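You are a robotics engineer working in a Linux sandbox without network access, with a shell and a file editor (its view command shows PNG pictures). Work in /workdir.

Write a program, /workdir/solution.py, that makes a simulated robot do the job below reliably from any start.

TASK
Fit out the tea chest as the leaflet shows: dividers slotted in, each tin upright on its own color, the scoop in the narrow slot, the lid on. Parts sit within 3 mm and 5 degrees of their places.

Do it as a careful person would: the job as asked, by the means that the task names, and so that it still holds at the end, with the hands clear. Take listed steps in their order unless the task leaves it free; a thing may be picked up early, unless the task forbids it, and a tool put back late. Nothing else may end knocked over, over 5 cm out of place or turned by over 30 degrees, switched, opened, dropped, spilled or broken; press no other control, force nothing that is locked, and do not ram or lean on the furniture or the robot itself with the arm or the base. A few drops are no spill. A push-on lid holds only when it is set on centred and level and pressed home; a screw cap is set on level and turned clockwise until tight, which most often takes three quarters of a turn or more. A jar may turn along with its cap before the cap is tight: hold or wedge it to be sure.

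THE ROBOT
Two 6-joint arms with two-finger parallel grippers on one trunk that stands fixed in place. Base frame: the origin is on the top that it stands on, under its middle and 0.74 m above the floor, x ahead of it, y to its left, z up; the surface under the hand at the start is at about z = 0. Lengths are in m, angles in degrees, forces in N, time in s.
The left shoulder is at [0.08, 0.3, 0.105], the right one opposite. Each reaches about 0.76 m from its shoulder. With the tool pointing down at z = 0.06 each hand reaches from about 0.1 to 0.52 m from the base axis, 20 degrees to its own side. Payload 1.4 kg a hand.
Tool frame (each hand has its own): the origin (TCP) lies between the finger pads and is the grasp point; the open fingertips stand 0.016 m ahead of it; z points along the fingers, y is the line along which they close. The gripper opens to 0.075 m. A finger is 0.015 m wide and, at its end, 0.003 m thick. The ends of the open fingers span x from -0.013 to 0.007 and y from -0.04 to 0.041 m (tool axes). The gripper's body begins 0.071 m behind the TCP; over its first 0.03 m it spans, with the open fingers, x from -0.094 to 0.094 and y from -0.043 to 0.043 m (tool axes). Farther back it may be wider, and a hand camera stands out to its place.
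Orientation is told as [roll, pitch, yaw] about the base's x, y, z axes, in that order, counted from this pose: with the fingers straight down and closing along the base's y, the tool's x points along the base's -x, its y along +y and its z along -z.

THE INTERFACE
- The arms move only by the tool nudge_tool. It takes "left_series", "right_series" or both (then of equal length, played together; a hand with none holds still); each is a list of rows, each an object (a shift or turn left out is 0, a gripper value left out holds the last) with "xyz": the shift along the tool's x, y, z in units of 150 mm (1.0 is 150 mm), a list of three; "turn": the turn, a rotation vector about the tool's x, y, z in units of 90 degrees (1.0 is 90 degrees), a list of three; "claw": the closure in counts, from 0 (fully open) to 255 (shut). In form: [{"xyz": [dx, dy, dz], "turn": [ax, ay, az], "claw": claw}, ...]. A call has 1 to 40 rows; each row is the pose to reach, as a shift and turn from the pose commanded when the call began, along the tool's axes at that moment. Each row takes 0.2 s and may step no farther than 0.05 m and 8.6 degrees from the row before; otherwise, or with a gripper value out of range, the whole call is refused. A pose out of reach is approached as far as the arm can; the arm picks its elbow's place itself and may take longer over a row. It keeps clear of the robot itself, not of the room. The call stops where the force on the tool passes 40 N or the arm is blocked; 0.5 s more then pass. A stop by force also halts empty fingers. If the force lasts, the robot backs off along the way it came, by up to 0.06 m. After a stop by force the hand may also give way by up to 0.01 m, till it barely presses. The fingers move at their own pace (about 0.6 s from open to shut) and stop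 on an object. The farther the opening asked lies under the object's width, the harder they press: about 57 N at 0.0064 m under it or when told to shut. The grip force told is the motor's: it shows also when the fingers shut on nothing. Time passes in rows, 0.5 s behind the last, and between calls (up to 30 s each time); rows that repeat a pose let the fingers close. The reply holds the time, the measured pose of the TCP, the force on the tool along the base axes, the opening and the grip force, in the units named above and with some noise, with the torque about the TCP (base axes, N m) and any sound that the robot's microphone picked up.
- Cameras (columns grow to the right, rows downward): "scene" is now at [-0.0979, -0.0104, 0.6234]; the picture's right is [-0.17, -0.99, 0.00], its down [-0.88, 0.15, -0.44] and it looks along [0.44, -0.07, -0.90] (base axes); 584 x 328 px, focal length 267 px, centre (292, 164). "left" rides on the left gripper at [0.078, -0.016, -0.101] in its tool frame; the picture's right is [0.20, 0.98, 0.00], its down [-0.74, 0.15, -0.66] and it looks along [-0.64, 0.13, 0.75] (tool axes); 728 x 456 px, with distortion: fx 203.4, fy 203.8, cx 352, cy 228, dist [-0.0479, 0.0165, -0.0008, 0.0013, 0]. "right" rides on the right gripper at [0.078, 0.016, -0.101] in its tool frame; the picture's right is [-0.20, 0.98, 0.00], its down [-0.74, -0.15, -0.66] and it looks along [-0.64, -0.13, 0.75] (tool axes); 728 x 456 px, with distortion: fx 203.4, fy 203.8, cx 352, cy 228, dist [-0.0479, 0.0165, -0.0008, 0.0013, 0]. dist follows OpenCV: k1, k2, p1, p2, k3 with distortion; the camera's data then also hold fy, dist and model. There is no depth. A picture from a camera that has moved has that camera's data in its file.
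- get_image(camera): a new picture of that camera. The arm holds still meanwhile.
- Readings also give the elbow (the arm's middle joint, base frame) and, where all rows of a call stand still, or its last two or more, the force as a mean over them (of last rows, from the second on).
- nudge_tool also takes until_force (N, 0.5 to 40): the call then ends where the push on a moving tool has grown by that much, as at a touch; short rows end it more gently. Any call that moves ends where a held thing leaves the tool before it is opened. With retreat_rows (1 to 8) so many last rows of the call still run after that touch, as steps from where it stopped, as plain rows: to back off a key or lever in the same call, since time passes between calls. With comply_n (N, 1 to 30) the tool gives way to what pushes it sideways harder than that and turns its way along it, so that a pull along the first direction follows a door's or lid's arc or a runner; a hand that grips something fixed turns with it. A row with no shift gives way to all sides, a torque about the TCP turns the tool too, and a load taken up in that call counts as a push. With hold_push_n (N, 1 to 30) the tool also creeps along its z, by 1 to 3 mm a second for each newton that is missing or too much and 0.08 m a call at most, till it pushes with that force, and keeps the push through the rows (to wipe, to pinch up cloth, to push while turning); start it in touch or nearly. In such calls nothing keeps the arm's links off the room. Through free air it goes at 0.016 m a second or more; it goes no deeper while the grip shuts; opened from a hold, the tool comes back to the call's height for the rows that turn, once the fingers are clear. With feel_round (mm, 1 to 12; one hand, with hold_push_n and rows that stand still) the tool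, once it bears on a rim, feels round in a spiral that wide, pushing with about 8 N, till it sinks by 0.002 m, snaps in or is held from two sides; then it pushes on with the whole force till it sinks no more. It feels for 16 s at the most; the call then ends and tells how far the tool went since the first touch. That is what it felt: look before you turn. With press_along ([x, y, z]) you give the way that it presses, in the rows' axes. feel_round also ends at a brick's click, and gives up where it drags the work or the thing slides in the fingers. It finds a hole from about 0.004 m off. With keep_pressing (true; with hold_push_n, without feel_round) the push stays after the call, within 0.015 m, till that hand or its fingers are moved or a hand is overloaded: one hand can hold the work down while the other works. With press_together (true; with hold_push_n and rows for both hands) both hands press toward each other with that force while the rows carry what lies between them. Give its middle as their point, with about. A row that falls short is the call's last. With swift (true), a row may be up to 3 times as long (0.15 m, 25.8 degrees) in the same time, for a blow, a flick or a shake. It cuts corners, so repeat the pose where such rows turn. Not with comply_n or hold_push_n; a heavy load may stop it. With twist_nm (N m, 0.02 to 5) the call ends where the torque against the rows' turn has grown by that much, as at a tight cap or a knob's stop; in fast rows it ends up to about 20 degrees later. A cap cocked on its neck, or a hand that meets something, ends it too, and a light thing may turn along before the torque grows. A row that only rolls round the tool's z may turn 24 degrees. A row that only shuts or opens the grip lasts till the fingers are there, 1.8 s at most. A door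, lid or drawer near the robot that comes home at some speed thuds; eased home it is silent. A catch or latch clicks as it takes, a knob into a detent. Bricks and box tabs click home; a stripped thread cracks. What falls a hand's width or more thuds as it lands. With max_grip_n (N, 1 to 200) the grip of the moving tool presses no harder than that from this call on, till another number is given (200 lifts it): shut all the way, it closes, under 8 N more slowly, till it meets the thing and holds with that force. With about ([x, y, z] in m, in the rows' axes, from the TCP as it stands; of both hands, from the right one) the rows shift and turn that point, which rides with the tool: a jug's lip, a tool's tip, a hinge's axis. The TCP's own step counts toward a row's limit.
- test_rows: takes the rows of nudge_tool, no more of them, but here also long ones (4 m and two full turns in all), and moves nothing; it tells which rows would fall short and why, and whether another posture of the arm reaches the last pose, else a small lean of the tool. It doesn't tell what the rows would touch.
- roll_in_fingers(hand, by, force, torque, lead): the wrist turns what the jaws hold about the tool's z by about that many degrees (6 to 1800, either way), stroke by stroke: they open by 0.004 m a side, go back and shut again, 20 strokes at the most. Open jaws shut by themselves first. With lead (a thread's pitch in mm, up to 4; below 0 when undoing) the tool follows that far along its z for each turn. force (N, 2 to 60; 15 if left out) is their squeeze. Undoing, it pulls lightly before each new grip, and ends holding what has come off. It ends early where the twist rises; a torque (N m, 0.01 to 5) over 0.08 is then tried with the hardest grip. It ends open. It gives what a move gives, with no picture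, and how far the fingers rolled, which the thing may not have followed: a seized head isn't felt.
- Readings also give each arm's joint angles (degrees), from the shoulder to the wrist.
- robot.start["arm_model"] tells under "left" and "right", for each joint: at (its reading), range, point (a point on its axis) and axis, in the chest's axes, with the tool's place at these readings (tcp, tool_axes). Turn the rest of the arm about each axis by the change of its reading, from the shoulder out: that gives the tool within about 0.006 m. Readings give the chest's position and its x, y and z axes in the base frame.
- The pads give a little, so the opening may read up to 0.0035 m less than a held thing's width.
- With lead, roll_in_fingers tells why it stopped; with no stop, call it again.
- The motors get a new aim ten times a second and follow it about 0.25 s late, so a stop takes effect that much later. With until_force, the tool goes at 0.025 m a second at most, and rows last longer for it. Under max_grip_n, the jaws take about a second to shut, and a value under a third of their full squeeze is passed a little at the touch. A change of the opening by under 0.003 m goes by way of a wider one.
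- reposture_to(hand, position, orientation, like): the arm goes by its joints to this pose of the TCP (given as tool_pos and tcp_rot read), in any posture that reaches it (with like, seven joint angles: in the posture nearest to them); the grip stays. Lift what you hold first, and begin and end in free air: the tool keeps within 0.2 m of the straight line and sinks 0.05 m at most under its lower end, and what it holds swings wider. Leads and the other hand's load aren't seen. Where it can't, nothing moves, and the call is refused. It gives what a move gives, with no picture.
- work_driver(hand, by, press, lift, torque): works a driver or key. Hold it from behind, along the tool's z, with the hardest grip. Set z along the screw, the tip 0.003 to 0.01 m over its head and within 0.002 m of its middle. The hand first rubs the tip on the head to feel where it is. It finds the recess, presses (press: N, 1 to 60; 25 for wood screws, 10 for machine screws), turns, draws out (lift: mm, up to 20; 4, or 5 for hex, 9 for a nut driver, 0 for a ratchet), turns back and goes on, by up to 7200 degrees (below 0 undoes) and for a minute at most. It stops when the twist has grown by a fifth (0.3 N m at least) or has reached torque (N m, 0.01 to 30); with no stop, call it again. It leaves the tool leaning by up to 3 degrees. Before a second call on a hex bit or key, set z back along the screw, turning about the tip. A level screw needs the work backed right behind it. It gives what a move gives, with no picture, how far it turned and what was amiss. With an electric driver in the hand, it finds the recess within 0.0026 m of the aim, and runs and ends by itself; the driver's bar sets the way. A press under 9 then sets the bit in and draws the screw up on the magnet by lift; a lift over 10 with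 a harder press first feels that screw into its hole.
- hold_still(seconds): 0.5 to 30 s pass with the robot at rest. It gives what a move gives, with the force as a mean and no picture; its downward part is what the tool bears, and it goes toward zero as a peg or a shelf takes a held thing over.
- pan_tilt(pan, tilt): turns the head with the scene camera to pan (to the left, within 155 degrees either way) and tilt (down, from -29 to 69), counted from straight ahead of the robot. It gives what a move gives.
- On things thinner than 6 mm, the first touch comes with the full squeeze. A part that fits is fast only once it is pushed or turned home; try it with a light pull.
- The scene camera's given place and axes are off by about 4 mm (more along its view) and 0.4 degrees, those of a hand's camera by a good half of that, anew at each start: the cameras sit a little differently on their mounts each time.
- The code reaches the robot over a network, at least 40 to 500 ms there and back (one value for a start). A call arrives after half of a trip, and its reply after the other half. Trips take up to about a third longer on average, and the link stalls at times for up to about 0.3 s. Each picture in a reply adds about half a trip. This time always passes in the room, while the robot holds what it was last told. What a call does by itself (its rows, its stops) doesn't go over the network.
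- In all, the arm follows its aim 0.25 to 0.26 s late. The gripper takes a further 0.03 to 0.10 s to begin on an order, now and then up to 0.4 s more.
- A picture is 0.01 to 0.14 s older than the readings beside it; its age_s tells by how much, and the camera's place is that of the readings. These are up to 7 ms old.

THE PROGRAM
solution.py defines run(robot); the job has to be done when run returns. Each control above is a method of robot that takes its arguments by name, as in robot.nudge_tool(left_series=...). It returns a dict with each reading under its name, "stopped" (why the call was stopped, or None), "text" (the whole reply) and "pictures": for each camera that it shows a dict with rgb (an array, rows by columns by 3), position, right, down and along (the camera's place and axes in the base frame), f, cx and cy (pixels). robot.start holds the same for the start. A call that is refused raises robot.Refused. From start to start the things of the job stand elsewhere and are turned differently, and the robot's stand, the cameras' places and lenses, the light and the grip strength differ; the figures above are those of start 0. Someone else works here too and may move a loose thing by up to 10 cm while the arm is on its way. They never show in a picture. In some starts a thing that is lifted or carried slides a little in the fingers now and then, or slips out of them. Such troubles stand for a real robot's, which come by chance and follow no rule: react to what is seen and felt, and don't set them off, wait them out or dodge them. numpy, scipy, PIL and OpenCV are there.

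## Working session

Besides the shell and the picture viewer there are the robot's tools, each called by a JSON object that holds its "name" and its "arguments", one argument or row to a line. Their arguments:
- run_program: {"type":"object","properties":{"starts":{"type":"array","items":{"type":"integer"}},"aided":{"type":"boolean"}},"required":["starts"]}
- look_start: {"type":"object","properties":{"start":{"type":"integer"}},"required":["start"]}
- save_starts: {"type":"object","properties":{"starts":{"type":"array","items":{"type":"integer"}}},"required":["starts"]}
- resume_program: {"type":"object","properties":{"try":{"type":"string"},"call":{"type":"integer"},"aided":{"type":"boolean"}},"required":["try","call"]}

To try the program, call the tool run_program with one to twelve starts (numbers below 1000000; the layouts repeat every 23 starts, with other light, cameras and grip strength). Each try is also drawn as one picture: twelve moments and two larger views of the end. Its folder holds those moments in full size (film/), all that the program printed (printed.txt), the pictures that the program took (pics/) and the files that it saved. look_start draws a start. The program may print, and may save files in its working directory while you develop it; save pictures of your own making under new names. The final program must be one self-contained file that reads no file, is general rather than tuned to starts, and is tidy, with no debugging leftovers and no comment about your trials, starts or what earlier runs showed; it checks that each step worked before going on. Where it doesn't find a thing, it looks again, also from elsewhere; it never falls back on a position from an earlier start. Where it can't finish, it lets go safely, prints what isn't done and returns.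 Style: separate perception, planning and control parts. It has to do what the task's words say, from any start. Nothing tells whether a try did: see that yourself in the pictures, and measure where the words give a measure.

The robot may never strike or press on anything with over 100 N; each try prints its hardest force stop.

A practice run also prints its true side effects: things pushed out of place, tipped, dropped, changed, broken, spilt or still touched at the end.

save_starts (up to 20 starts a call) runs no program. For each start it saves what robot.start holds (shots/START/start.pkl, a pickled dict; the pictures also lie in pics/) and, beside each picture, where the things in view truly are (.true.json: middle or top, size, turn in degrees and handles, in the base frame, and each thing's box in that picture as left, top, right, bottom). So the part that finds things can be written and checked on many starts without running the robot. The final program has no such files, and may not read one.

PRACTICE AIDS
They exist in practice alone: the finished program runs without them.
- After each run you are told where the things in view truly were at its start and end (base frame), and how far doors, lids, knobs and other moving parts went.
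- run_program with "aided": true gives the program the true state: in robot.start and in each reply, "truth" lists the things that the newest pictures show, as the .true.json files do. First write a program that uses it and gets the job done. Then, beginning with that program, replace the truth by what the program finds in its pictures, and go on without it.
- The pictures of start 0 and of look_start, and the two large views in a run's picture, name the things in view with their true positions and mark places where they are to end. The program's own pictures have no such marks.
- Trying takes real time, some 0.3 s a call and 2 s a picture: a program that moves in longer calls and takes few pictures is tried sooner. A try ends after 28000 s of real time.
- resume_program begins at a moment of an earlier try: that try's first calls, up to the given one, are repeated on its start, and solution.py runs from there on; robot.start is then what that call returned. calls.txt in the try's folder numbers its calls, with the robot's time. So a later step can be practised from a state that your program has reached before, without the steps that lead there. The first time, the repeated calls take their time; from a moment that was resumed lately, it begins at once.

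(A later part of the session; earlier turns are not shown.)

View /workdir/view/a.png

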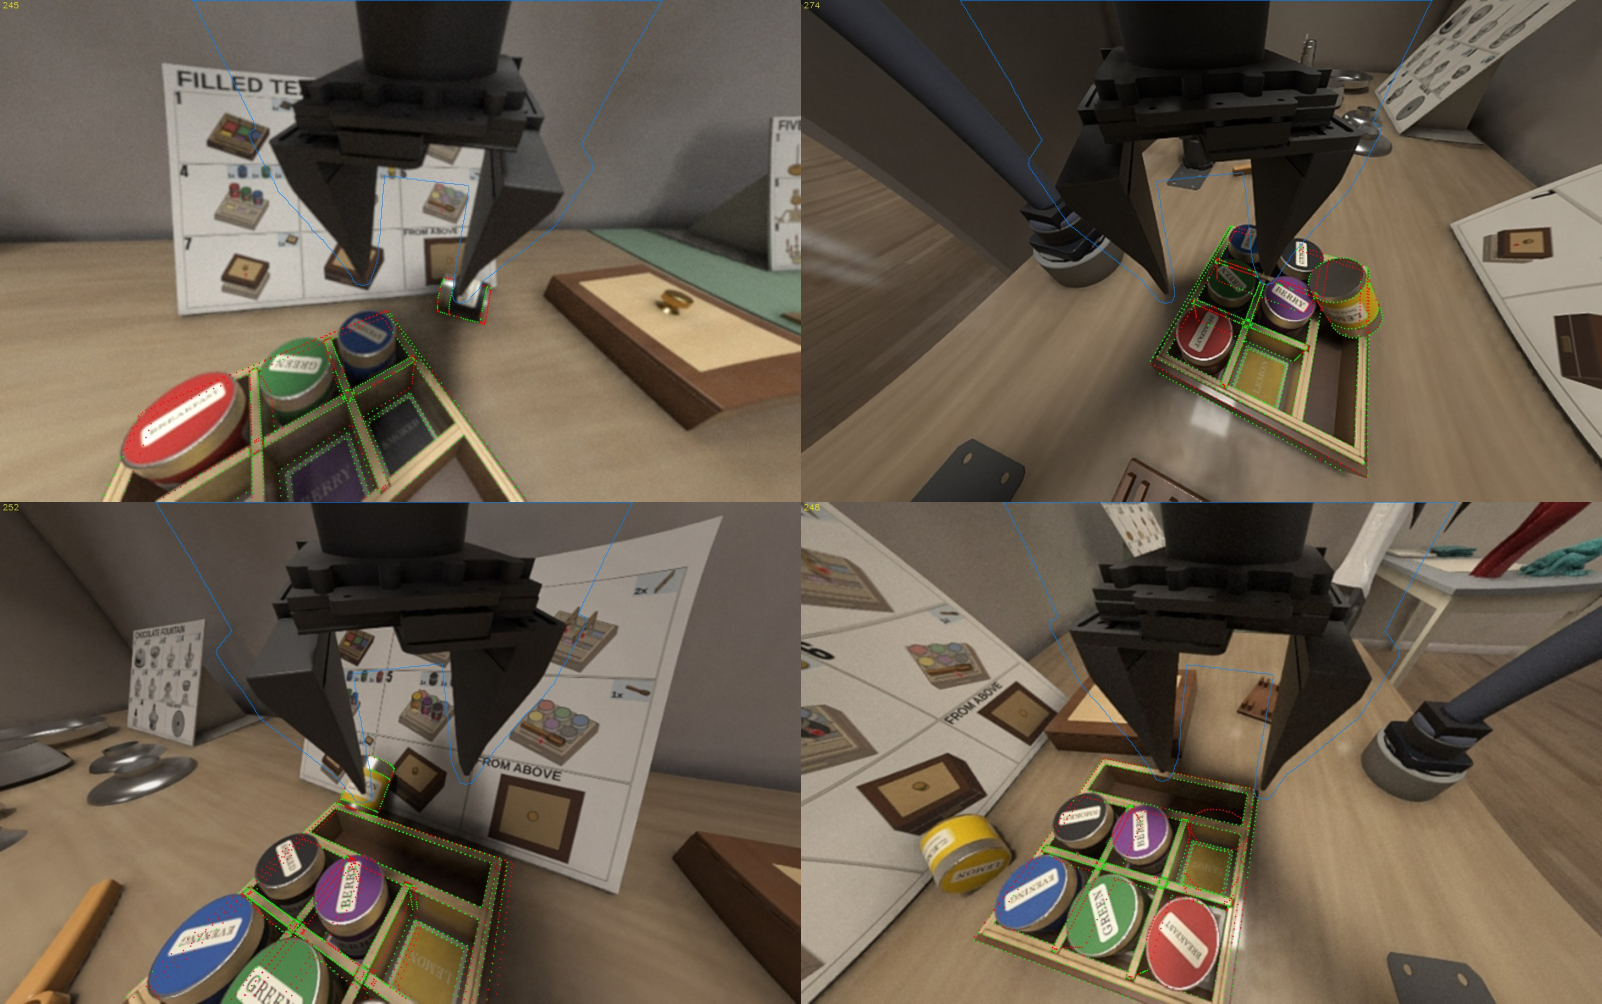

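```bash
cd /workdir; wc -l src/*.py; cat src/5_job.py
```

```text
   114 src/0_head.py
   385 src/1_parts.py
   330 src/1b_things.py
   263 src/2_perception.py
   415 src/2b_eyes.py
   337 src/3_planning.py
   389 src/4_control.py
   338 src/5_job.py
  2571 total

# ======================================================================================
# The job
# ======================================================================================

CARRY_HEIGHT = 0.085      # of a part's foot, when it comes over the chest
FITTINGS = {Divider: DividerFitting, Tin: Fitting, Scoop: ScoopFitting, Lid: LidFitting}
LOOKOUTS = np.radians([[swing, shoulder, 80 - shoulder, 85, 0, 0]
                       for shoulder in (-10, 22) for swing in (70, 25, -20, -62)])


class Job:
    def __init__(self, robot):
        self.workplace = Workplace()
        self.chest = self.workplace.chest
        self.arms = {side: Arm(robot, side) for side in (1, -1)}
        self.eyes = Eyes(robot, self.arms, self.workplace)
        self.planner = Planner(self.workplace, {side: arm.linkage for side, arm in self.arms.items()},
                               self.eyes.is_bare)

    # ---- getting about

    def travel(self, arm, joints, opening=None):
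        self.park(self.arms[-arm.side])
        self.go(arm, joints, opening)

    def go(self, arm, joints, opening=None):
        arm.regain_aim()
        linkage, start, end = arm.linkage, arm.joints, joints
        lead, tail = [], []
        if start[0] * arm.side > 100 * DEG:
            start = linkage.aloft(end[0])
            lead = paced(linkage, [arm.joints, start], 0.012)
        if end[0] * arm.side > 100 * DEG:
            end = linkage.aloft(start[0])
            tail = paced(linkage, [end, joints], 0.012)
        path = self.planner.path(arm.side, start, end, max(arm.width, opening or 0), arm.load, arm.part)
        arm.follow([*lead, *path, *tail], opening)

    def park(self, arm):
        if np.abs(arm.joints - arm.linkage.parked).max() > 8 * DEG:
            self.go(arm, arm.linkage.parked)

    # ---- finding things

    def views(self):
        """Sets of pictures of the table: first the scene camera's, then one after another from the hands."""
        for arm in self.arms.values():
            self.park(arm)
        yield [self.eyes.scene_view(pan) for pan in (0, 25, -25)]
        for postures in (LOOKOUTS[:4], LOOKOUTS[4:]):
            for arm in self.arms.values():
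                for joints in postures * [arm.side, 1, 1, 1, 1, 1]:
                    if arm.part is None and self.planner.is_clear(arm.side, joints, arm.width):
                        self.travel(arm, joints)
                        view = self.eyes.hand_view(arm)
                        self.eyes.block_robot(view, arm)
                        yield [view]

    def find(self, things):
        """Looks for things from place after place, till it is sure of them all."""
        best = {thing: (0.7 * thing.sure, None) for thing in things}
        for number, views in enumerate(self.views()):
            if self.eyes.overview is None:
                self.eyes.find_leaflets(views[0])
            for thing in things:
                if thing.pose is None:
                    best[thing] = max(best[thing], *(self.eyes.best_sighting(view, thing) for view in views),
                                      key=lambda sighting: sighting[0])
                    if best[thing][0] > thing.sure:
                        thing.move_to(best[thing][1])
            if number == 0:
                self.eyes.keep_overview(views[0])
            print("  find", views[0].name, {t.name[:3]: round(best[t][0], 2) for t in things if t.pose is None or not number})  #DBG
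            if all(thing.pose is not None for thing in things):
                break
        for thing in things:
            thing.move_to(best[thing][1])
        self.workplace.left_end = max([self.workplace.left_end] + [thing.pose[1, 3] for thing in things
                                                                   if thing.pose is not None])
        if self.chest in things and self.chest.pose is not None:
            for arm in self.arms.values():
                arm.calibration.expect_chest(self.chest.pose, 0.012)

    def require(self, thing):
        if thing.pose is None:
            self.find([thing])
        if thing.pose is None:
            raise Setback(f"the {thing.name} can't be found")

    # ---- handling

    def look_at(self, arm, part, reaches=WIDELY):
        return self.eyes.locate_part(arm, self.eyes.hand_view(arm), part, reaches)[0]

    def inspect(self, part):
        """Looks from high up how a part lies that has gone astray."""
        side, tool = self.planner.lookout(part)
        arm = self.arms[side]
        self.travel(arm, arm.linkage.posture(tool), 0.06)
        self.look_at(arm, part)

    def approach(self, arm, part, grip):
        """Comes over a part with open fingers, and measures it and its neighbours."""
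        self.travel(arm, arm.linkage.posture(shifted(part.pose @ grip, part.rise * Z)),
                    self.planner.opening(part, grip))
        view = self.eyes.hand_view(arm)
        try:
            self.eyes.locate_part(arm, view, part)
        except Lost:
            if isinstance(part, Tin) and part not in self.chest.contents and self.eyes.has_fallen(arm, view, part):
                raise Setback(f"the {part.name} has fallen over") from None
            raise
        self.eyes.check_neighbours(view, self.workplace.holder(part))

    def pick(self, arm, part, grip):
        holder, opening, goal = self.workplace.holder(part), self.planner.opening(part, grip), part.pose @ grip
        part.width = part.width_at(grip)
        for _ in range(3):
            arm.close_in(shifted(goal, 0.025 * Z))
            goal = self.look_at(arm, part) @ grip
            if stray(finger_points(opening)[:16], arm.tool, goal) < 0.15 * (opening - part.width) + 0.0005:
                break
        arm.glide(goal)
        arm.set_fingers(0)
        if not part.width - 0.004 < arm.width < part.width + 0.003:
            raise Setback(f"the fingers missed the {part.name}")
        try:
            seen = self.look_at(arm, part, NEARBY)
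            arm.held = inverse(arm.tool) @ seen
        except Lost:
            arm.held = inverse(grip)
        arm.part = part
        d = arm.held @ grip  #DBG
        print("  width", arm.width, "held vs plan", (d[:3, 3] * 1000).round(1), np.degrees(turn_of(d)).round(1), np.degrees(arm.joints).round())  #DBG
        try:
            arm.glide(shifted(arm.tool, part.rise * Z))
        finally:
            if not arm.is_empty:      # else it has sunk back to where it stood
                holder.contents.pop(part, None)
                part.offset = upright()

    def let_go(self, arm, opening, rise):
        arm.part = None
        arm.set_fingers(opening)
        arm.glide(shifted(arm.tool, rise * Z))

    def set_down(self, arm, part, tool):
        spot = stood_up(tool @ arm.held, 0)
        self.travel(arm, arm.linkage.posture(shifted(tool, part.rise * Z)))
        self.eyes.locate_held(arm, self.eyes.hand_view(arm))
        arm.close_in(shifted(spot @ inverse(arm.held), 0.02 * Z))
        arm.glide(shifted(spot @ inverse(arm.held), -0.003 * Z), stride=0.005, until_force=20)
        part.pose, part.measured, part.relay_cost = spot, spot, 2 * part.relay_cost
        self.let_go(arm, part.width + part.margin, part.rise)

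    def viewpoint(self, arm, tool):
        """A posture near a pose over the chest, from which the camera sees the tins past the lid."""
        options = []
        for offset in np.vstack([circle(radius, 0, 12) for radius in (0.11, 0.14, 0.18)]):
            joints = arm.linkage.raised(arm.linkage.posture(shifted(tool, offset)), 0)
            if self.planner.is_clear(arm.side, joints, arm.width, arm.load, arm.part):
                share = self.eyes.in_sight(arm, arm.linkage.tool(joints), self.chest)
                options.append((min(share, 0.6) - 2 * np.linalg.norm(offset), joints))
        print("  viewpoints", sorted(round(o[0], 2) for o in options)[-3:], len(options))  #DBG
        if not options:
            raise BadGrip("there is no room to look at the chest")
        return max(options, key=lambda option: option[0])[1]

    def check_chest(self, arm, above):
        """Looks past the lid whether the chest still stands where the empty hand measured it."""
        tops = self.chest.landmarks.edges[:, :3]
        if arm.survey is None or arm.part.tries > 1 or stray(tops, arm.surveyed_chest, self.chest.pose) > 0.014:
            raise BadGrip("the chest has to be measured anew")
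        self.travel(arm, self.viewpoint(arm, arm.linkage.tool(above)))
        fit = self.eyes.by_landmarks(self.eyes.hand_view(arm), self.chest, self.chest.pose)
        print("  check", round(fit.support, 2), fit.points, round(stray(tops, fit.pose, self.chest.pose), 4))  #DBG
        if fit.support < 0.55 or stray(tops, fit.pose, self.chest.pose) > 0.02:
            raise BadGrip("the chest has moved")

    def seat(self, arm, part):
        """Sets a part into the chest, unless the chest turns out to have moved too far for that."""
        tool = self.planner.seat_options(arm.side, part, inverse(arm.held)[None])[0].tool
        seat, joints = inverse(self.chest.pose) @ tool @ arm.held, arm.linkage.posture(tool)
        above = arm.linkage.raised(joints, CARRY_HEIGHT - seat[2, 3])
        print("  seat", np.degrees(joints).round())  #DBG
        if isinstance(part, Lid):
            self.check_chest(arm, above)
        self.travel(arm, above)
        fitting = FITTINGS[type(part)](arm, self.eyes, self.chest, seat)
        fitting.look()
        distance, angle = gap_between(fitting.goal(0), tool)
        if distance > 0.02 or angle > 10 * DEG:
            return False
        fitting.insert()
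        self.chest.contents[part], part.tries = seat, part.tries + 1
        self.chest.move_to(self.chest.pose)
        self.let_go(arm, self.planner.opening(part, inverse(arm.held)), 0.05)
        if isinstance(part, Lid):
            part.astray = True
            self.go(arm, arm.calibration.joints(arm.survey[0]))
        view = self.eyes.hand_view(arm)
        _, chest = self.eyes.locate_part(arm, view, part)
        if not isinstance(part, Lid):
            self.eyes.check_tins(view, chest)
        print("  PLACED", (part.offset[:3, 3] * 1000).round(2), np.degrees(turn_of(part.offset)).round(2))  #DBG
        return self.sits_well(part)

    def sits_well(self, part):
        return part in self.chest.contents and part.is_home()

    def survey(self, arm, lid, grip):
        """Lets the empty hand measure the chest from where it will set the lid on.  A lid that lies
        astray on the chest has to be set down beside it first."""
        cost, tool = self.planner.seat_options(arm.side, lid, grip[None])[0]
        self.arms[-arm.side].survey = arm.survey = None
        if np.isfinite(cost) and (lid in self.chest.contents or lid.pose[2, 3] < 0.012):
            self.travel(arm, arm.linkage.raised(arm.linkage.posture(tool), lid.rise), lid.width + lid.margin)
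            self.eyes.survey(arm, self.eyes.hand_view(arm))

    def fetch(self, part):
        """Takes a part, unless it has moved too far for the plan.  Tells whether it turns out to
        sit in its place already."""
        self.require(self.workplace.holder(part))
        if part.astray and part not in self.chest.contents:
            self.inspect(part)
            if isinstance(part, FallenTin) and self.workplace.settle(part):
                return False
        leg = self.planner.next_leg(part)
        arm, before, grip = self.arms[leg.side], part.pose, inverse(part.pose) @ leg.start
        if isinstance(part, Lid):
            self.survey(arm, part, grip)
        self.approach(arm, part, grip)
        print("  RECHECK", (part.offset[:3, 3] * 1000).round(2), np.degrees(turn_of(part.offset)).round(2)) if part in self.chest.contents else None  #DBG
        if self.sits_well(part):
            return True
        distance, angle = gap_between(before, part.pose)
        cost = self.planner.table_options(arm.side, part, part.pose, grip[None], (0,))[0].cost
        if distance < 0.025 and angle < 15 * DEG and np.isfinite(cost):
            self.pick(arm, part, grip)
        return False

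    def advance(self, part):
        """Takes the next step with a part, and tells whether it then sits in its place."""
        self.require(self.chest)
        part = part.fallen or part
        arm = next((arm for arm in self.arms.values() if arm.part is part), None)
        if arm is None:
            return self.fetch(part)
        leg = self.planner.next_leg(part, arm.side, arm.held)
        if leg.end is not None:
            self.set_down(arm, part, leg.end)
        elif isinstance(part, FallenTin):
            arm.part, arm.held, part.tin.fallen = part.tin, arm.held @ LYING, None
        else:
            return self.seat(arm, part)
        return False

    # ---- setbacks

    def forget(self, thing):
        """Gives up a thing's place.  A tin or the lid may have come to lie askew in the chest; for
        other parts in it or in the rest, the place of the whole is doubted first."""
        holder = self.workplace.holder(thing)
        thing.refuted.append(thing.pose)
        if holder is not thing and isinstance(thing, (Tin, Lid)):
            del holder.contents[thing]
            thing.drop(thing.pose)
        elif len(thing.refuted) < 3:
            holder.move_to(None)
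        else:
            holder.contents.pop(thing, None)
            thing.move_to(None)

    def recover(self, unload):
        """Brings the hands up to a safe height, and if asked sets down what they hold."""
        for arm in self.arms.values():
            if arm.part is not None and arm.is_empty:
                part, arm.part = arm.part, None
                if self.workplace.holder(part) is part:
                    part.drop(arm.tool @ arm.held)
            if arm.tool[2, 3] < 0.12:
                if arm.part is None:
                    arm.set_fingers(min(arm.width + RELEASE, arm.OPEN))
                arm.rise(0.125 - arm.tool[2, 3])
            if unload and arm.part is not None:
                self.set_down(arm, arm.part, self.planner.resting_place(arm.side, arm.part, arm.held))

    def fit_in(self, part):
        setback, troubles = None, []
        for _ in range(36):
            try:
                if setback is not None:
                    self.recover(isinstance(setback, BadGrip))
                setback = None
                if self.advance(part):
                    return
            except Setback as error:
                setback = error
                print("  SETBACK", error)  #DBG
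                troubles.append(str(error))
                if troubles.count(str(error)) > 6:
                    break
                if isinstance(error, Lost):
                    self.forget(error.thing)
        raise setback or Setback(f"the {part.name} doesn't sit in its place")

    def withdraw(self):
        """Sets down whatever the hands hold, and takes them clear of the table."""
        for _ in range(3):
            try:
                self.recover(True)
                for arm in self.arms.values():
                    self.park(arm)
                return
            except Setback as error:
                print(f"While withdrawing, {error}.")

    def to_do(self):
        return [part for part in self.workplace.parts if not self.sits_well(part)]

    def run(self):
        workplace = self.workplace
        try:
            self.find([self.chest, workplace.lid, workplace.rest, *workplace.tins, workplace.scoop])
            for _ in range(3 * len(workplace.parts)):
                if self.to_do():
                    print("==", self.to_do()[0].name)  #DBG
                    self.fit_in(self.to_do()[0])
        except Setback as error:
            print(f"Stopped, as {error}.")
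        self.withdraw()
        if self.to_do():
            print(f"Not in place: {', '.join(part.name for part in self.to_do())}.")


def run(robot):
    Job(robot).run()
```

```bash
cd /workdir; cat src/2b_eyes.py
```

```text
TABLE_AREA = ((0.0, 0.72), (-0.78, 0.75))

# Ways in which a part may have moved in the fingers: along the tool's x and z, and in pitch.
SWINGS = [(0, 0, pitch) for pitch in (0, 3, -3, 7, -7, 12, -12, 18, -18, 25, -25, 33, -33, 42, -42)]
SLIDES = [(0, 0, 0), (0, 0.005, 0), (0, 0, 7), (0, 0, -7), (0.005, 0, 0), (-0.005, 0, 0), (0, -0.004, 0),
          (0, 0.005, 7), (0, 0.005, -7), (0, 0.01, 0), (0, 0, 14), (0, 0, -14)]
# How far a thing may be from its supposed pose if it stands on the table.
STANDING = [0.004, 0.004, 0.0001, 0.05 * DEG, 0.05 * DEG, 2 * DEG]
UPRIGHT = [0.006, 0.006, 0.0015, 0.4 * DEG, 0.4 * DEG, 2 * DEG]
FREELY = [0.006, 0.006, 0.006, 2 * DEG, 2 * DEG, 2 * DEG]
ANYHOW = [0.01, 0.01, 0.01, 8 * DEG, 8 * DEG, 8 * DEG]
ROUGHLY = [0.004, 0.004, 0.0005, 0.2 * DEG, 0.2 * DEG, 4 * DEG]
# The reaches within which a thing is sought, one after another.
NEARBY, WIDELY = (0, 0.01), (0, 0.04, 0.13)
# Shifts that help a fit off edges which only look like the right ones.
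STEPS = np.vstack([np.zeros(3), 0.007 * np.eye(3), -0.007 * np.eye(3), 0.014 * X, -0.014 * X])


def around(frame, reach):
    return [(middle - reach, middle + reach) for middle in frame[:2, 3]]


def merit(fit):
    return fit.points * fit.support ** 2


def has_other_colour(view, thing, frame, blocked):
    """Whether a tin at a pose would show the colour of another beside its edges."""
    if thing.colour is None:
        return False
    edges = thing.shape.edges
    edges = edges[~hidden_by(thing.shape.solids, edges[:, :3], carry(inverse(frame), view.pose[:3, 3]))]
    spots = carry(frame, edges[:, :3] + 0.003 * edges[:, 6:9])
    shares = {colour: view.share(colour, spots[view.shows(spots, blocked)]) for colour in CELLS}
    return max(shares.values()) > max(2 * shares[thing.colour], 0.25)


class Calibration:
    """A Kalman filter for the errors of an arm's joint readings (an offset each, and a sag that
    grows with the way from the home posture), and for the chest's x, y and yaw as that arm finds
    them.  It learns from things that stand level on the table, and from seeing the same chest out
    of different postures.  The readings give the tool's true place in the home posture, so the
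    arm's foot is shifted to make up for the offsets there."""

    HOME = np.radians([0, 24.8, 73, 81.7, 0, 0])
    SAG, SAG_DOUBT = np.array([0, 0.018, 0.009, 0.009, 0, 0]), np.array([0, 0.016, 0.011, 0.02, 0, 0])
    DRIFT = np.diag(np.r_[np.radians([0.01, 0.04, 0.04, 0.1, 0.1, 0.04]), np.zeros(6), 0.0002, 0.0002, 0.05 * DEG] ** 2)

    def __init__(self, side):
        self.nominal, self.linkage = Linkage(side), Linkage(side)
        self.state = np.r_[np.zeros(6), self.SAG, np.zeros(3)]
        self.doubt = np.diag(np.r_[np.radians([0.7, 1, 1, 2, 2, 3.5]), self.SAG_DOUBT, 1, 1, 1] ** 2)

    def joints(self, reading, state=None):
        state = self.state if state is None else state
        return reading + state[:6] + state[6:12] * (reading - self.HOME)

    def reading(self, joints):
        return self.HOME + (joints - self.HOME - self.state[:6]) / (1 + self.state[6:12])

    def shift(self, state):
        return (self.nominal.tool(self.HOME) - self.nominal.tool(self.HOME + state[:6]))[:3, 3]

    def expect_chest(self, frame, reach):
        self.state[12:] = *frame[:2, 3], yaw_of(frame)
        self.doubt[12:], self.doubt[:, 12:] = 0, 0
        self.doubt[12:, 12:] = np.diag(np.square([reach, reach, reach / 0.4]))

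    def learn(self, reading, in_tool, errors):
        """Takes in a thing's pose in the tool frame.  The errors are those of its height and lean,
        and for the chest also those of its place and yaw."""
        def misfit(state):
            seen = shifted(self.nominal.tool(self.joints(reading, state)), self.shift(state)) @ in_tool
            yaw = yaw_of(upright(yaw=-state[14]) @ seen)
            return np.r_[seen[2, 3], seen[:2, 2], carry(seen, RIM * Z)[:2] - state[12:14], yaw][:len(noise)]

        noise = np.diag(np.repeat(errors, [1, 2, 2, 1][:len(errors)]) ** 2)
        self.doubt += self.DRIFT
        for _ in range(2):
            now = misfit(self.state)
            slopes = np.array([misfit(self.state + 1e-4 * unit) - now for unit in np.eye(len(self.state))]).T / 1e-4
            spread = slopes @ self.doubt @ slopes.T + noise
            if now[3:] @ np.linalg.solve(spread[3:, 3:], now[3:]) < 18:
                gain = self.doubt @ slopes.T @ np.linalg.inv(spread)
                self.state = self.state - gain @ now
                self.doubt -= gain @ slopes @ self.doubt
                self.linkage.base = self.nominal.base + self.shift(self.state)
                self.linkage.limits = self.joints(self.nominal.limits)
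                break
            self.expect_chest(self.linkage.tool(self.joints(reading)) @ in_tool, 0.1)


class Eyes:
    """Takes pictures, finds the things in them and keeps the workplace up to date."""

    def __init__(self, robot, arms, workplace):
        self.robot, self.arms, self.workplace = robot, arms, workplace
        self.mounts = {side: self.find_mount(arm) for side, arm in arms.items()}
        self.overview = None

    def picture(self, camera):
        return View(self.robot.get_image(camera=camera)["pictures"][camera])

    def find_mount(self, arm):
        """Measures where the camera sits on the hand, by the open fingers in its picture."""
        view = View(self.robot.start["pictures"][arm.name])
        view.relative = np.log(view.relative)      # the fingers are dark
        fit = fit_shape(view, finger_shape(arm.side), arm.tool, [0.002] * 3 + [0.25 * DEG] * 3,
                        (8, 5, 3, 2, 1.5), view.pose)
        return inverse(fit.pose if fit.support > 0.5 else arm.tool) @ view.pose

    def block_robot(self, view, skip=None):
        bodies = [np.vstack([circle(0.042, z, 12) for z in (0, 0.03)]),
                  np.vstack([circle(0.018, z, 12) for z in (0, 0.42)])]
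        for arm in self.arms.values():
            if arm is not skip:
                bodies += arm.linkage.bodies(arm.joints, arm.width)
            if arm.part is not None:
                bodies += arm.part.bodies(arm.tool @ arm.held)
        view.blocked = view.covered(bodies, 1)

    def scene_view(self, pan):
        self.robot.pan_tilt(pan=pan, tilt=57)
        view = self.picture("scene")
        self.block_robot(view)
        return view

    def hand_view(self, arm):
        view = self.picture(arm.name)
        view.pose = arm.tool @ self.mounts[arm.side]
        view.block_hand(arm.tool, arm.width)
        if arm.part is not None:
            arm.part.pose = arm.tool @ arm.held
        return view

    def is_held(self, thing):
        return any(thing is arm.part for arm in self.arms.values())

    # ---- finding things roughly

    def sightings(self, view, thing, area=TABLE_AREA, step=0.003, count=1, blocked=None):
        """The best scores of a thing's pattern, with their poses, where no other thing stands."""
        others = self.workplace.leaflets if thing.astray else self.workplace.others(thing)
        taken = [(other.pose, other.blocks) for other in others
                 if other not in thing.contents and not self.is_held(other)]
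        found = [(score, frame @ stance) for stance, pattern, yaws in thing.searches
                 for score, frame in scan(view, pattern, area, step, yaws, count, blocked, taken)]
        return sorted(found, key=lambda sighting: -sighting[0])[:12 * count]

    def best_sighting(self, view, thing):
        """Searches the whole table.  The edges of the thing's shape add to the score of its pattern.
        Places near its last one count for more, and those that were tried in vain for less."""
        def weighed(score, frame):
            if score > 0.4:
                score += 0.6 * fit_shape(view, thing.shape, frame, ROUGHLY, (3, 2, 1.5)).support
            if thing.measured is not None and gap_between(frame, thing.measured)[0] < 0.13:
                score += 0.15
            tries = sum(np.linalg.norm((frame - place)[:2, 3]) < 0.03 for place in thing.refuted)
            return score - 0.2 * min(tries, 2), frame

        return max((weighed(*sighting) for sighting in self.sightings(view, thing, count=4 + 4 * len(thing.refuted))),
                   key=lambda sighting: sighting[0])

    def find_leaflets(self, view):
        avoid = []
        for _ in range(3):
            leaflet = Leaflet()
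            score, leaflet.pose = scan(view, leaflet.pattern, ((0.3, 0.65), (-1.0, 1.1)), 0.005, leaflet.yaws,
                                       1, taken=avoid)[0]
            if score > 0.35:
                self.workplace.leaflets.append(leaflet)
                avoid.append((leaflet.pose, np.array([block(box(-0.4, 0.4, -0.42, 0.42, 0, 0.1))])))

    def keep_overview(self, view):
        """Keeps a scene picture, with the known things marked, to tell where the table is bare."""
        view.blocked = view.covered([thing.outline(thing.pose) for thing in self.workplace.others()], 4)
        self.overview = view

    def is_bare(self, points):
        view = self.overview
        spots = np.rint(view.pixels(points[view.shows(points)])).astype(int)
        return (view.likeness("table")[spots[:, 1], spots[:, 0]] < 0.4).sum() < 0.2 * len(points)

    def check_neighbours(self, view, thing):
        """Looks whether the loose things near a thing still stand where they did."""
        for other in self.workplace.others(thing):
            near = np.linalg.norm(other.pose[:2, 3] - thing.pose[:2, 3]) < 0.25
            if near and not self.is_held(other) and self.workplace.holder(other) is other \
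                    and not (other.astray or isinstance(other, Leaflet)):
                score, frame = self.sightings(view, other, around(other.pose, 0.12))[0]
                if score > other.likely and gap_between(frame, other.pose)[0] > 0.007:
                    other.move_to(other.alike(frame))

    # ---- measuring them

    def hiding(self, view, thing):
        """The pixels in which a thing may be hidden by others, apart from what stands in it."""
        eye, holder, bodies = view.pose[:3, 3], self.workplace.holder(thing), []
        for other in [] if thing.astray else self.workplace.others(thing):
            nearer = np.linalg.norm(other.pose[:2, 3] - eye[:2]) < np.linalg.norm(thing.pose[:2, 3] - eye[:2])
            if other is holder or other in holder.contents:
                if isinstance(other, Tin) and thing is not holder and (nearer or not isinstance(thing, Tin)):
                    bodies.append(carry(other.pose, Tin.upper_part))
            elif self.is_held(other) or nearer:
                bodies += other.bodies(other.pose)
        return view.covered(bodies, 3)

    def in_sight(self, arm, tool, thing):
        """How much of a thing's landmarks the camera would see past the hand and its load."""
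        view = View(self.robot.start["pictures"][arm.name])
        view.pose = tool @ self.mounts[arm.side]
        view.block_hand(tool, arm.width)
        view.blocked = view.covered(arm.part.bodies(tool @ arm.held), 3)
        return view.shows(carry(thing.pose, thing.landmarks.edges[:, :3])).mean()

    def by_landmarks(self, view, thing, guess):
        return fit_shape(view, thing.landmarks, guess, FREELY, (16, 10, 6, 4, 2.5, 1.5),
                         blocked=self.hiding(view, thing))

    def measure(self, view, thing, reach):
        """The best fit of a thing's shape, within a reach of the place where it is thought to be."""
        blocked, shape = self.hiding(view, thing), thing.shape
        tins = [carry(seat, Tin.upper_part) for part, seat in thing.contents.items() if isinstance(part, Tin)]
        radii = (10, 6, 4, 2.5, 1.5, 1.5)[not (thing.astray and reach):]
        spread = ANYHOW if thing.astray else UPRIGHT if isinstance(thing, Divider) else FREELY

        def best_fit(guesses):
            fits = [fit_shape(view, shape, guess, spread, radii,
                              blocked=blocked | view.covered([carry(guess, tin) for tin in tins], 3))
                    for guess in guesses]
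            return max((fit for fit in fits if not has_other_colour(view, thing, fit.pose, blocked)), key=merit,
                       default=Fit(thing.pose, 0, 0))

        if not reach:
            fit = best_fit([thing.pose])
        else:
            sightings = self.sightings(view, thing, around(thing.pose, reach), 0.002, 5, blocked)
            guesses = [thing.pose] + [frame for score, frame in sightings if score > 0.5 * thing.likely]
            if thing.landmarks:
                guesses += [self.by_landmarks(view, thing, guess).pose for guess in guesses]
            fit = best_fit(guesses + [thing.pose @ upright(*step) for step in STEPS[1:]])
            for others in ([upright(), *thing.lookalikes], [upright()]):
                fit = best_fit([fit.pose @ other @ upright(*step) for step in STEPS for other in others])
        return fit._replace(pose=thing.alike(fit.pose))

    def measure_nearby(self, view, thing):
        return max((self.measure(view, thing, reach) for reach in NEARBY), key=merit)

    def survey(self, arm, view):
        """Notes the chest's pose with respect to the hand.  A lid on it tells that pose instead."""
        chest, lid = self.workplace.chest, self.workplace.lid
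        if lid in chest.contents:
            fit = self.measure_nearby(view, lid)
            if fit.support < 0.35:
                raise Lost(lid)
            seen = fit.pose @ inverse(chest.contents[lid] @ lid.offset)
        else:
            seen, lid.tries = self.locate(arm, view, chest), 0
        arm.survey = arm.reading, inverse(arm.tool) @ seen

    def locate(self, arm, view, thing, reaches=WIDELY):
        """Measures a thing that stands on the table, and with it the arm's errors.  Gives the
        thing's pose as seen, which is exact with respect to the hand.  A thing that is only sought
        nearby has just been measured, so a new place has to fit clearly better."""
        fit, doubt = Fit(thing.pose, 0, 0), 1.4 if reaches == NEARBY else 1
        for reach in reaches:
            option = self.measure(view, thing, reach)
            fit = option if merit(option) > doubt * merit(fit) else fit
            distance, angle = gap_between(fit.pose, thing.pose)
            if fit.support > (0.6 if distance < 0.003 else 0.7):
                break
        enough = 0.38 if distance < 0.005 and angle < 10 * DEG else thing.enough
        if fit.support < enough or fit.points < 20 or (lean_of(fit.pose) > 9 * DEG and not thing.astray):
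            raise Lost(thing)
        if thing.astray:
            thing.pose, thing.measured, thing.refuted = fit.pose, fit.pose, []
            return fit.pose
        in_tool = inverse(arm.tool) @ fit.pose
        arm.calibration.learn(arm.reading, in_tool, thing.errors)
        view.pose = arm.tool @ self.mounts[arm.side]
        if arm.part is not None:
            arm.part.pose = arm.tool @ arm.held
        seen = arm.tool @ in_tool
        thing.move_to(stood_up(seen, thing.top))
        thing.measured, thing.refuted = thing.pose, []
        if thing.slim:
            thing.pose = seen = fit_shape(view, thing.shape, thing.pose, STANDING,
                                          blocked=self.hiding(view, thing)).pose
            e = inverse(seen) @ arm.tool @ in_tool  #DBG
            print("      free vs standing", (e[:3, 3] * 1000).round(1), np.degrees(turn_of(e)).round(1))  #DBG
        return seen

    @staticmethod
    def shows_paint(view, fallen, frame, walls):
        """Whether a fallen tin's colour shows where it would at a pose, and not where its steel would."""
        eye, back = view.pose[:3, 3], inverse(walls[0])

        def share_at(spots, ways):
            spots = carry(frame, spots)
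            facing = ((eye - spots) * (ways @ frame[:3, :3].T)).sum(1) > 0.25 * np.linalg.norm(eye - spots, axis=1)
            spots = spots[facing & view.shows(spots) & ~hidden_by(walls[1], carry(back, spots), carry(back, eye))]
            return view.share(fallen.paint, spots)

        return share_at(*fallen.coloured) > 0.45 and share_at(*fallen.bare) < 0.65

    def locate_fallen(self, arm, view, fallen, reaches):
        """Measures a tin that may lie anyhow, after the chest, in or on which it may lie."""
        chest = self.workplace.chest
        seen = chest.pose
        if reaches != NEARBY and gap_between(chest.pose, fallen.pose)[0] < 0.25:
            with suppress(Lost):
                seen = self.locate(arm, view, chest)
        walls = seen, chest.walls

        def best_fit(guesses):
            fits = [Fit(guess, 0, 0) for guess in guesses]
            for stage, radii in enumerate([(10, 6, 4, 2.5), (4, 2.5, 1.5, 1.5)]):
                fits = [fit_shape(view, fallen.shapes_at(fit.pose)[stage], fit.pose, ANYHOW, radii, walls=walls)
                        for fit in fits]
            return next((fit for fit in sorted(fits, key=merit, reverse=True)
                         if self.workplace.could_lie(fallen, fit.pose)
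                         and self.shows_paint(view, fallen, fit.pose, walls)), Fit(fallen.pose, 0, 0))

        fit = best_fit([fallen.pose @ upright(*step) for step in STEPS])
        if reaches != NEARBY and not (fallen.is_found and merit(fit) > 30):
            guesses = [frame for _, frame in self.sightings(view, fallen, around(fallen.pose, 0.16), count=20)
                       if self.workplace.could_lie(fallen, frame, 0.008)]
            fit = max(fit, best_fit(guesses[:70]), key=merit)
            fit = max(fit, best_fit([fit.pose @ other @ upright(*step) for step in STEPS
                                     for other in (upright(), *fallen.lookalikes)]), key=merit)
        confirmed = fallen.is_found and stray(fallen.core, fallen.alike(fit.pose), fallen.pose) < 0.012
        print(f"    [{view.name}] {fallen.name} sup {fit.support:.2f} n {fit.points} merit {merit(fit):.0f}", (carry(fit.pose, TIN_RADIUS * Z) * 1000).round(), round(np.degrees(np.arcsin(fit.pose[2, 0]))), confirmed)  #DBG
        view.items.append((fallen.shape, inverse(view.pose) @ fit.pose)) if hasattr(view, "items") else None  #DBG
        self.last_fit = fit  #DBG
        if merit(fit) < (12 if confirmed else 28):
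            raise Lost(fallen)
        fallen.pose = fallen.measured = fallen.alike(fit.pose)
        fallen.is_found, fallen.refuted = True, []
        return fallen.pose

    def has_fallen(self, arm, view, tin):
        """Looks whether a tin has fallen over, and if so notes how it lies."""
        tin.drop(tin.pose)
        try:
            self.locate_fallen(arm, view, tin.fallen, WIDELY)
        except Lost:
            tin.fallen = None
        return tin.fallen is not None

    def locate_within(self, view, part, holder, seen):
        """Measures a part that stands in the chest or the rest, which was seen at a pose."""
        guess = seen @ inverse(holder.pose) @ part.pose
        fit = fit_shape(view, part.shape, guess, part.leeway, (4, 2.5, 1.5, 1.5), blocked=self.hiding(view, part),
                        walls=(seen, holder.shape.solids))
        view.items.append((part.shape, inverse(view.pose) @ fit.pose))  #DBG
        e = inverse(seen @ holder.contents[part]) @ fit.pose  #DBG
        print(f"    [{view.name}] {part.name} within sup {fit.support:.2f} n {fit.points}", (e[:3, 3] * 1000).round(2), np.degrees(turn_of(e)).round(1))  #DBG
        return fit

    def check_tins(self, view, seen):
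        """Measures the tins that show well in the chest, as the fingers may have pushed them aside."""
        chest = self.workplace.chest
        for tin in chest.tins:
            fit = self.locate_within(view, tin, chest, seen)
            if fit.support > 0.6 and fit.points > 30:
                tin.offset = inverse(seen @ chest.contents[tin]) @ fit.pose
        chest.move_to(chest.pose)

    def locate_part(self, arm, view, part, reaches=WIDELY):
        """Measures a part wherever it stands.  Gives its pose and that of its holder, as seen."""
        holder = self.workplace.holder(part)
        if holder is part:
            locate = self.locate_fallen if isinstance(part, FallenTin) else self.locate
            return (locate(arm, view, part, reaches),) * 2
        if isinstance(part, Lid):
            frame = holder.pose if arm.survey is None else arm.surveyed_chest
            fit = self.measure_nearby(view, part)
        else:
            frame = self.locate(arm, view, holder, reaches)
            fit = self.locate_within(view, part, holder, frame)
        if fit.support < 0.35:
            raise Lost(part)
        part.offset, part.refuted = inverse(frame @ holder.contents[part]) @ fit.pose, []
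        holder.move_to(holder.pose)
        return fit.pose, frame

    def locate_held(self, arm, view):
        """Looks whether the part has swung between the pads or slid along them, and if so
        measures it anew.  It takes clearer signs to believe in a slide."""
        part, chest = arm.part, self.workplace.chest
        before, pads = arm.tool @ arm.held, arm.tool @ pose(position=0.006 * Z)
        walls = None if chest.pose is None else (chest.pose, chest.walls)

        def best_fit(give, starts):
            return max((fit_shape(view, part.shape, before, give, (4, 2.5, 1.5, 1.5), pads,
                                  np.array([x, 0, z, 0, pitch * DEG, 0]), walls=walls)
                        for x, z, pitch in starts), key=merit)

        fit = fit_shape(view, part.shape, before, 0.05 * part.give, (1.5,), pads, walls=walls)
        tries = 1 if fit.support > 0.7 else 12 if fit.support > 0.35 else None
        options = [(best_fit(part.give * [0.08, 1, 0.08, 1, 1, 1], SWINGS[:tries]), 1),
                   (best_fit(part.give, SLIDES[:tries]), 1.6)]
        print(f"    [{view.name}] held {fit.support:.2f} n {fit.points}", *[f"| {o.support:.2f} n {o.points} {((inverse(pads) @ o.pose @ inverse(before) @ pads)[:3, 3] * 1000).round(1)} {np.degrees(turn_of(inverse(pads) @ o.pose @ inverse(before) @ pads)).round(1)}" for o, _ in options])  #DBG
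        for option, doubt in options:
            if option.points > fit.points + 9 * doubt and option.support > fit.support + 0.1 * doubt \
                    and view.apart(part.shape, fit.pose, option.pose) > part.jitter * doubt:
                fit, arm.held = option, inverse(arm.tool) @ option.pose
                print("     MOVED", doubt)  #DBG
        free = options[-1][0]
        if free.support > max(0.45, fit.support - 0.05):
            arm.held = blend(arm.held, inverse(arm.tool) @ free.pose, part.trust)
        part.pose = arm.tool @ arm.held
        return fit.support > 0.25
```

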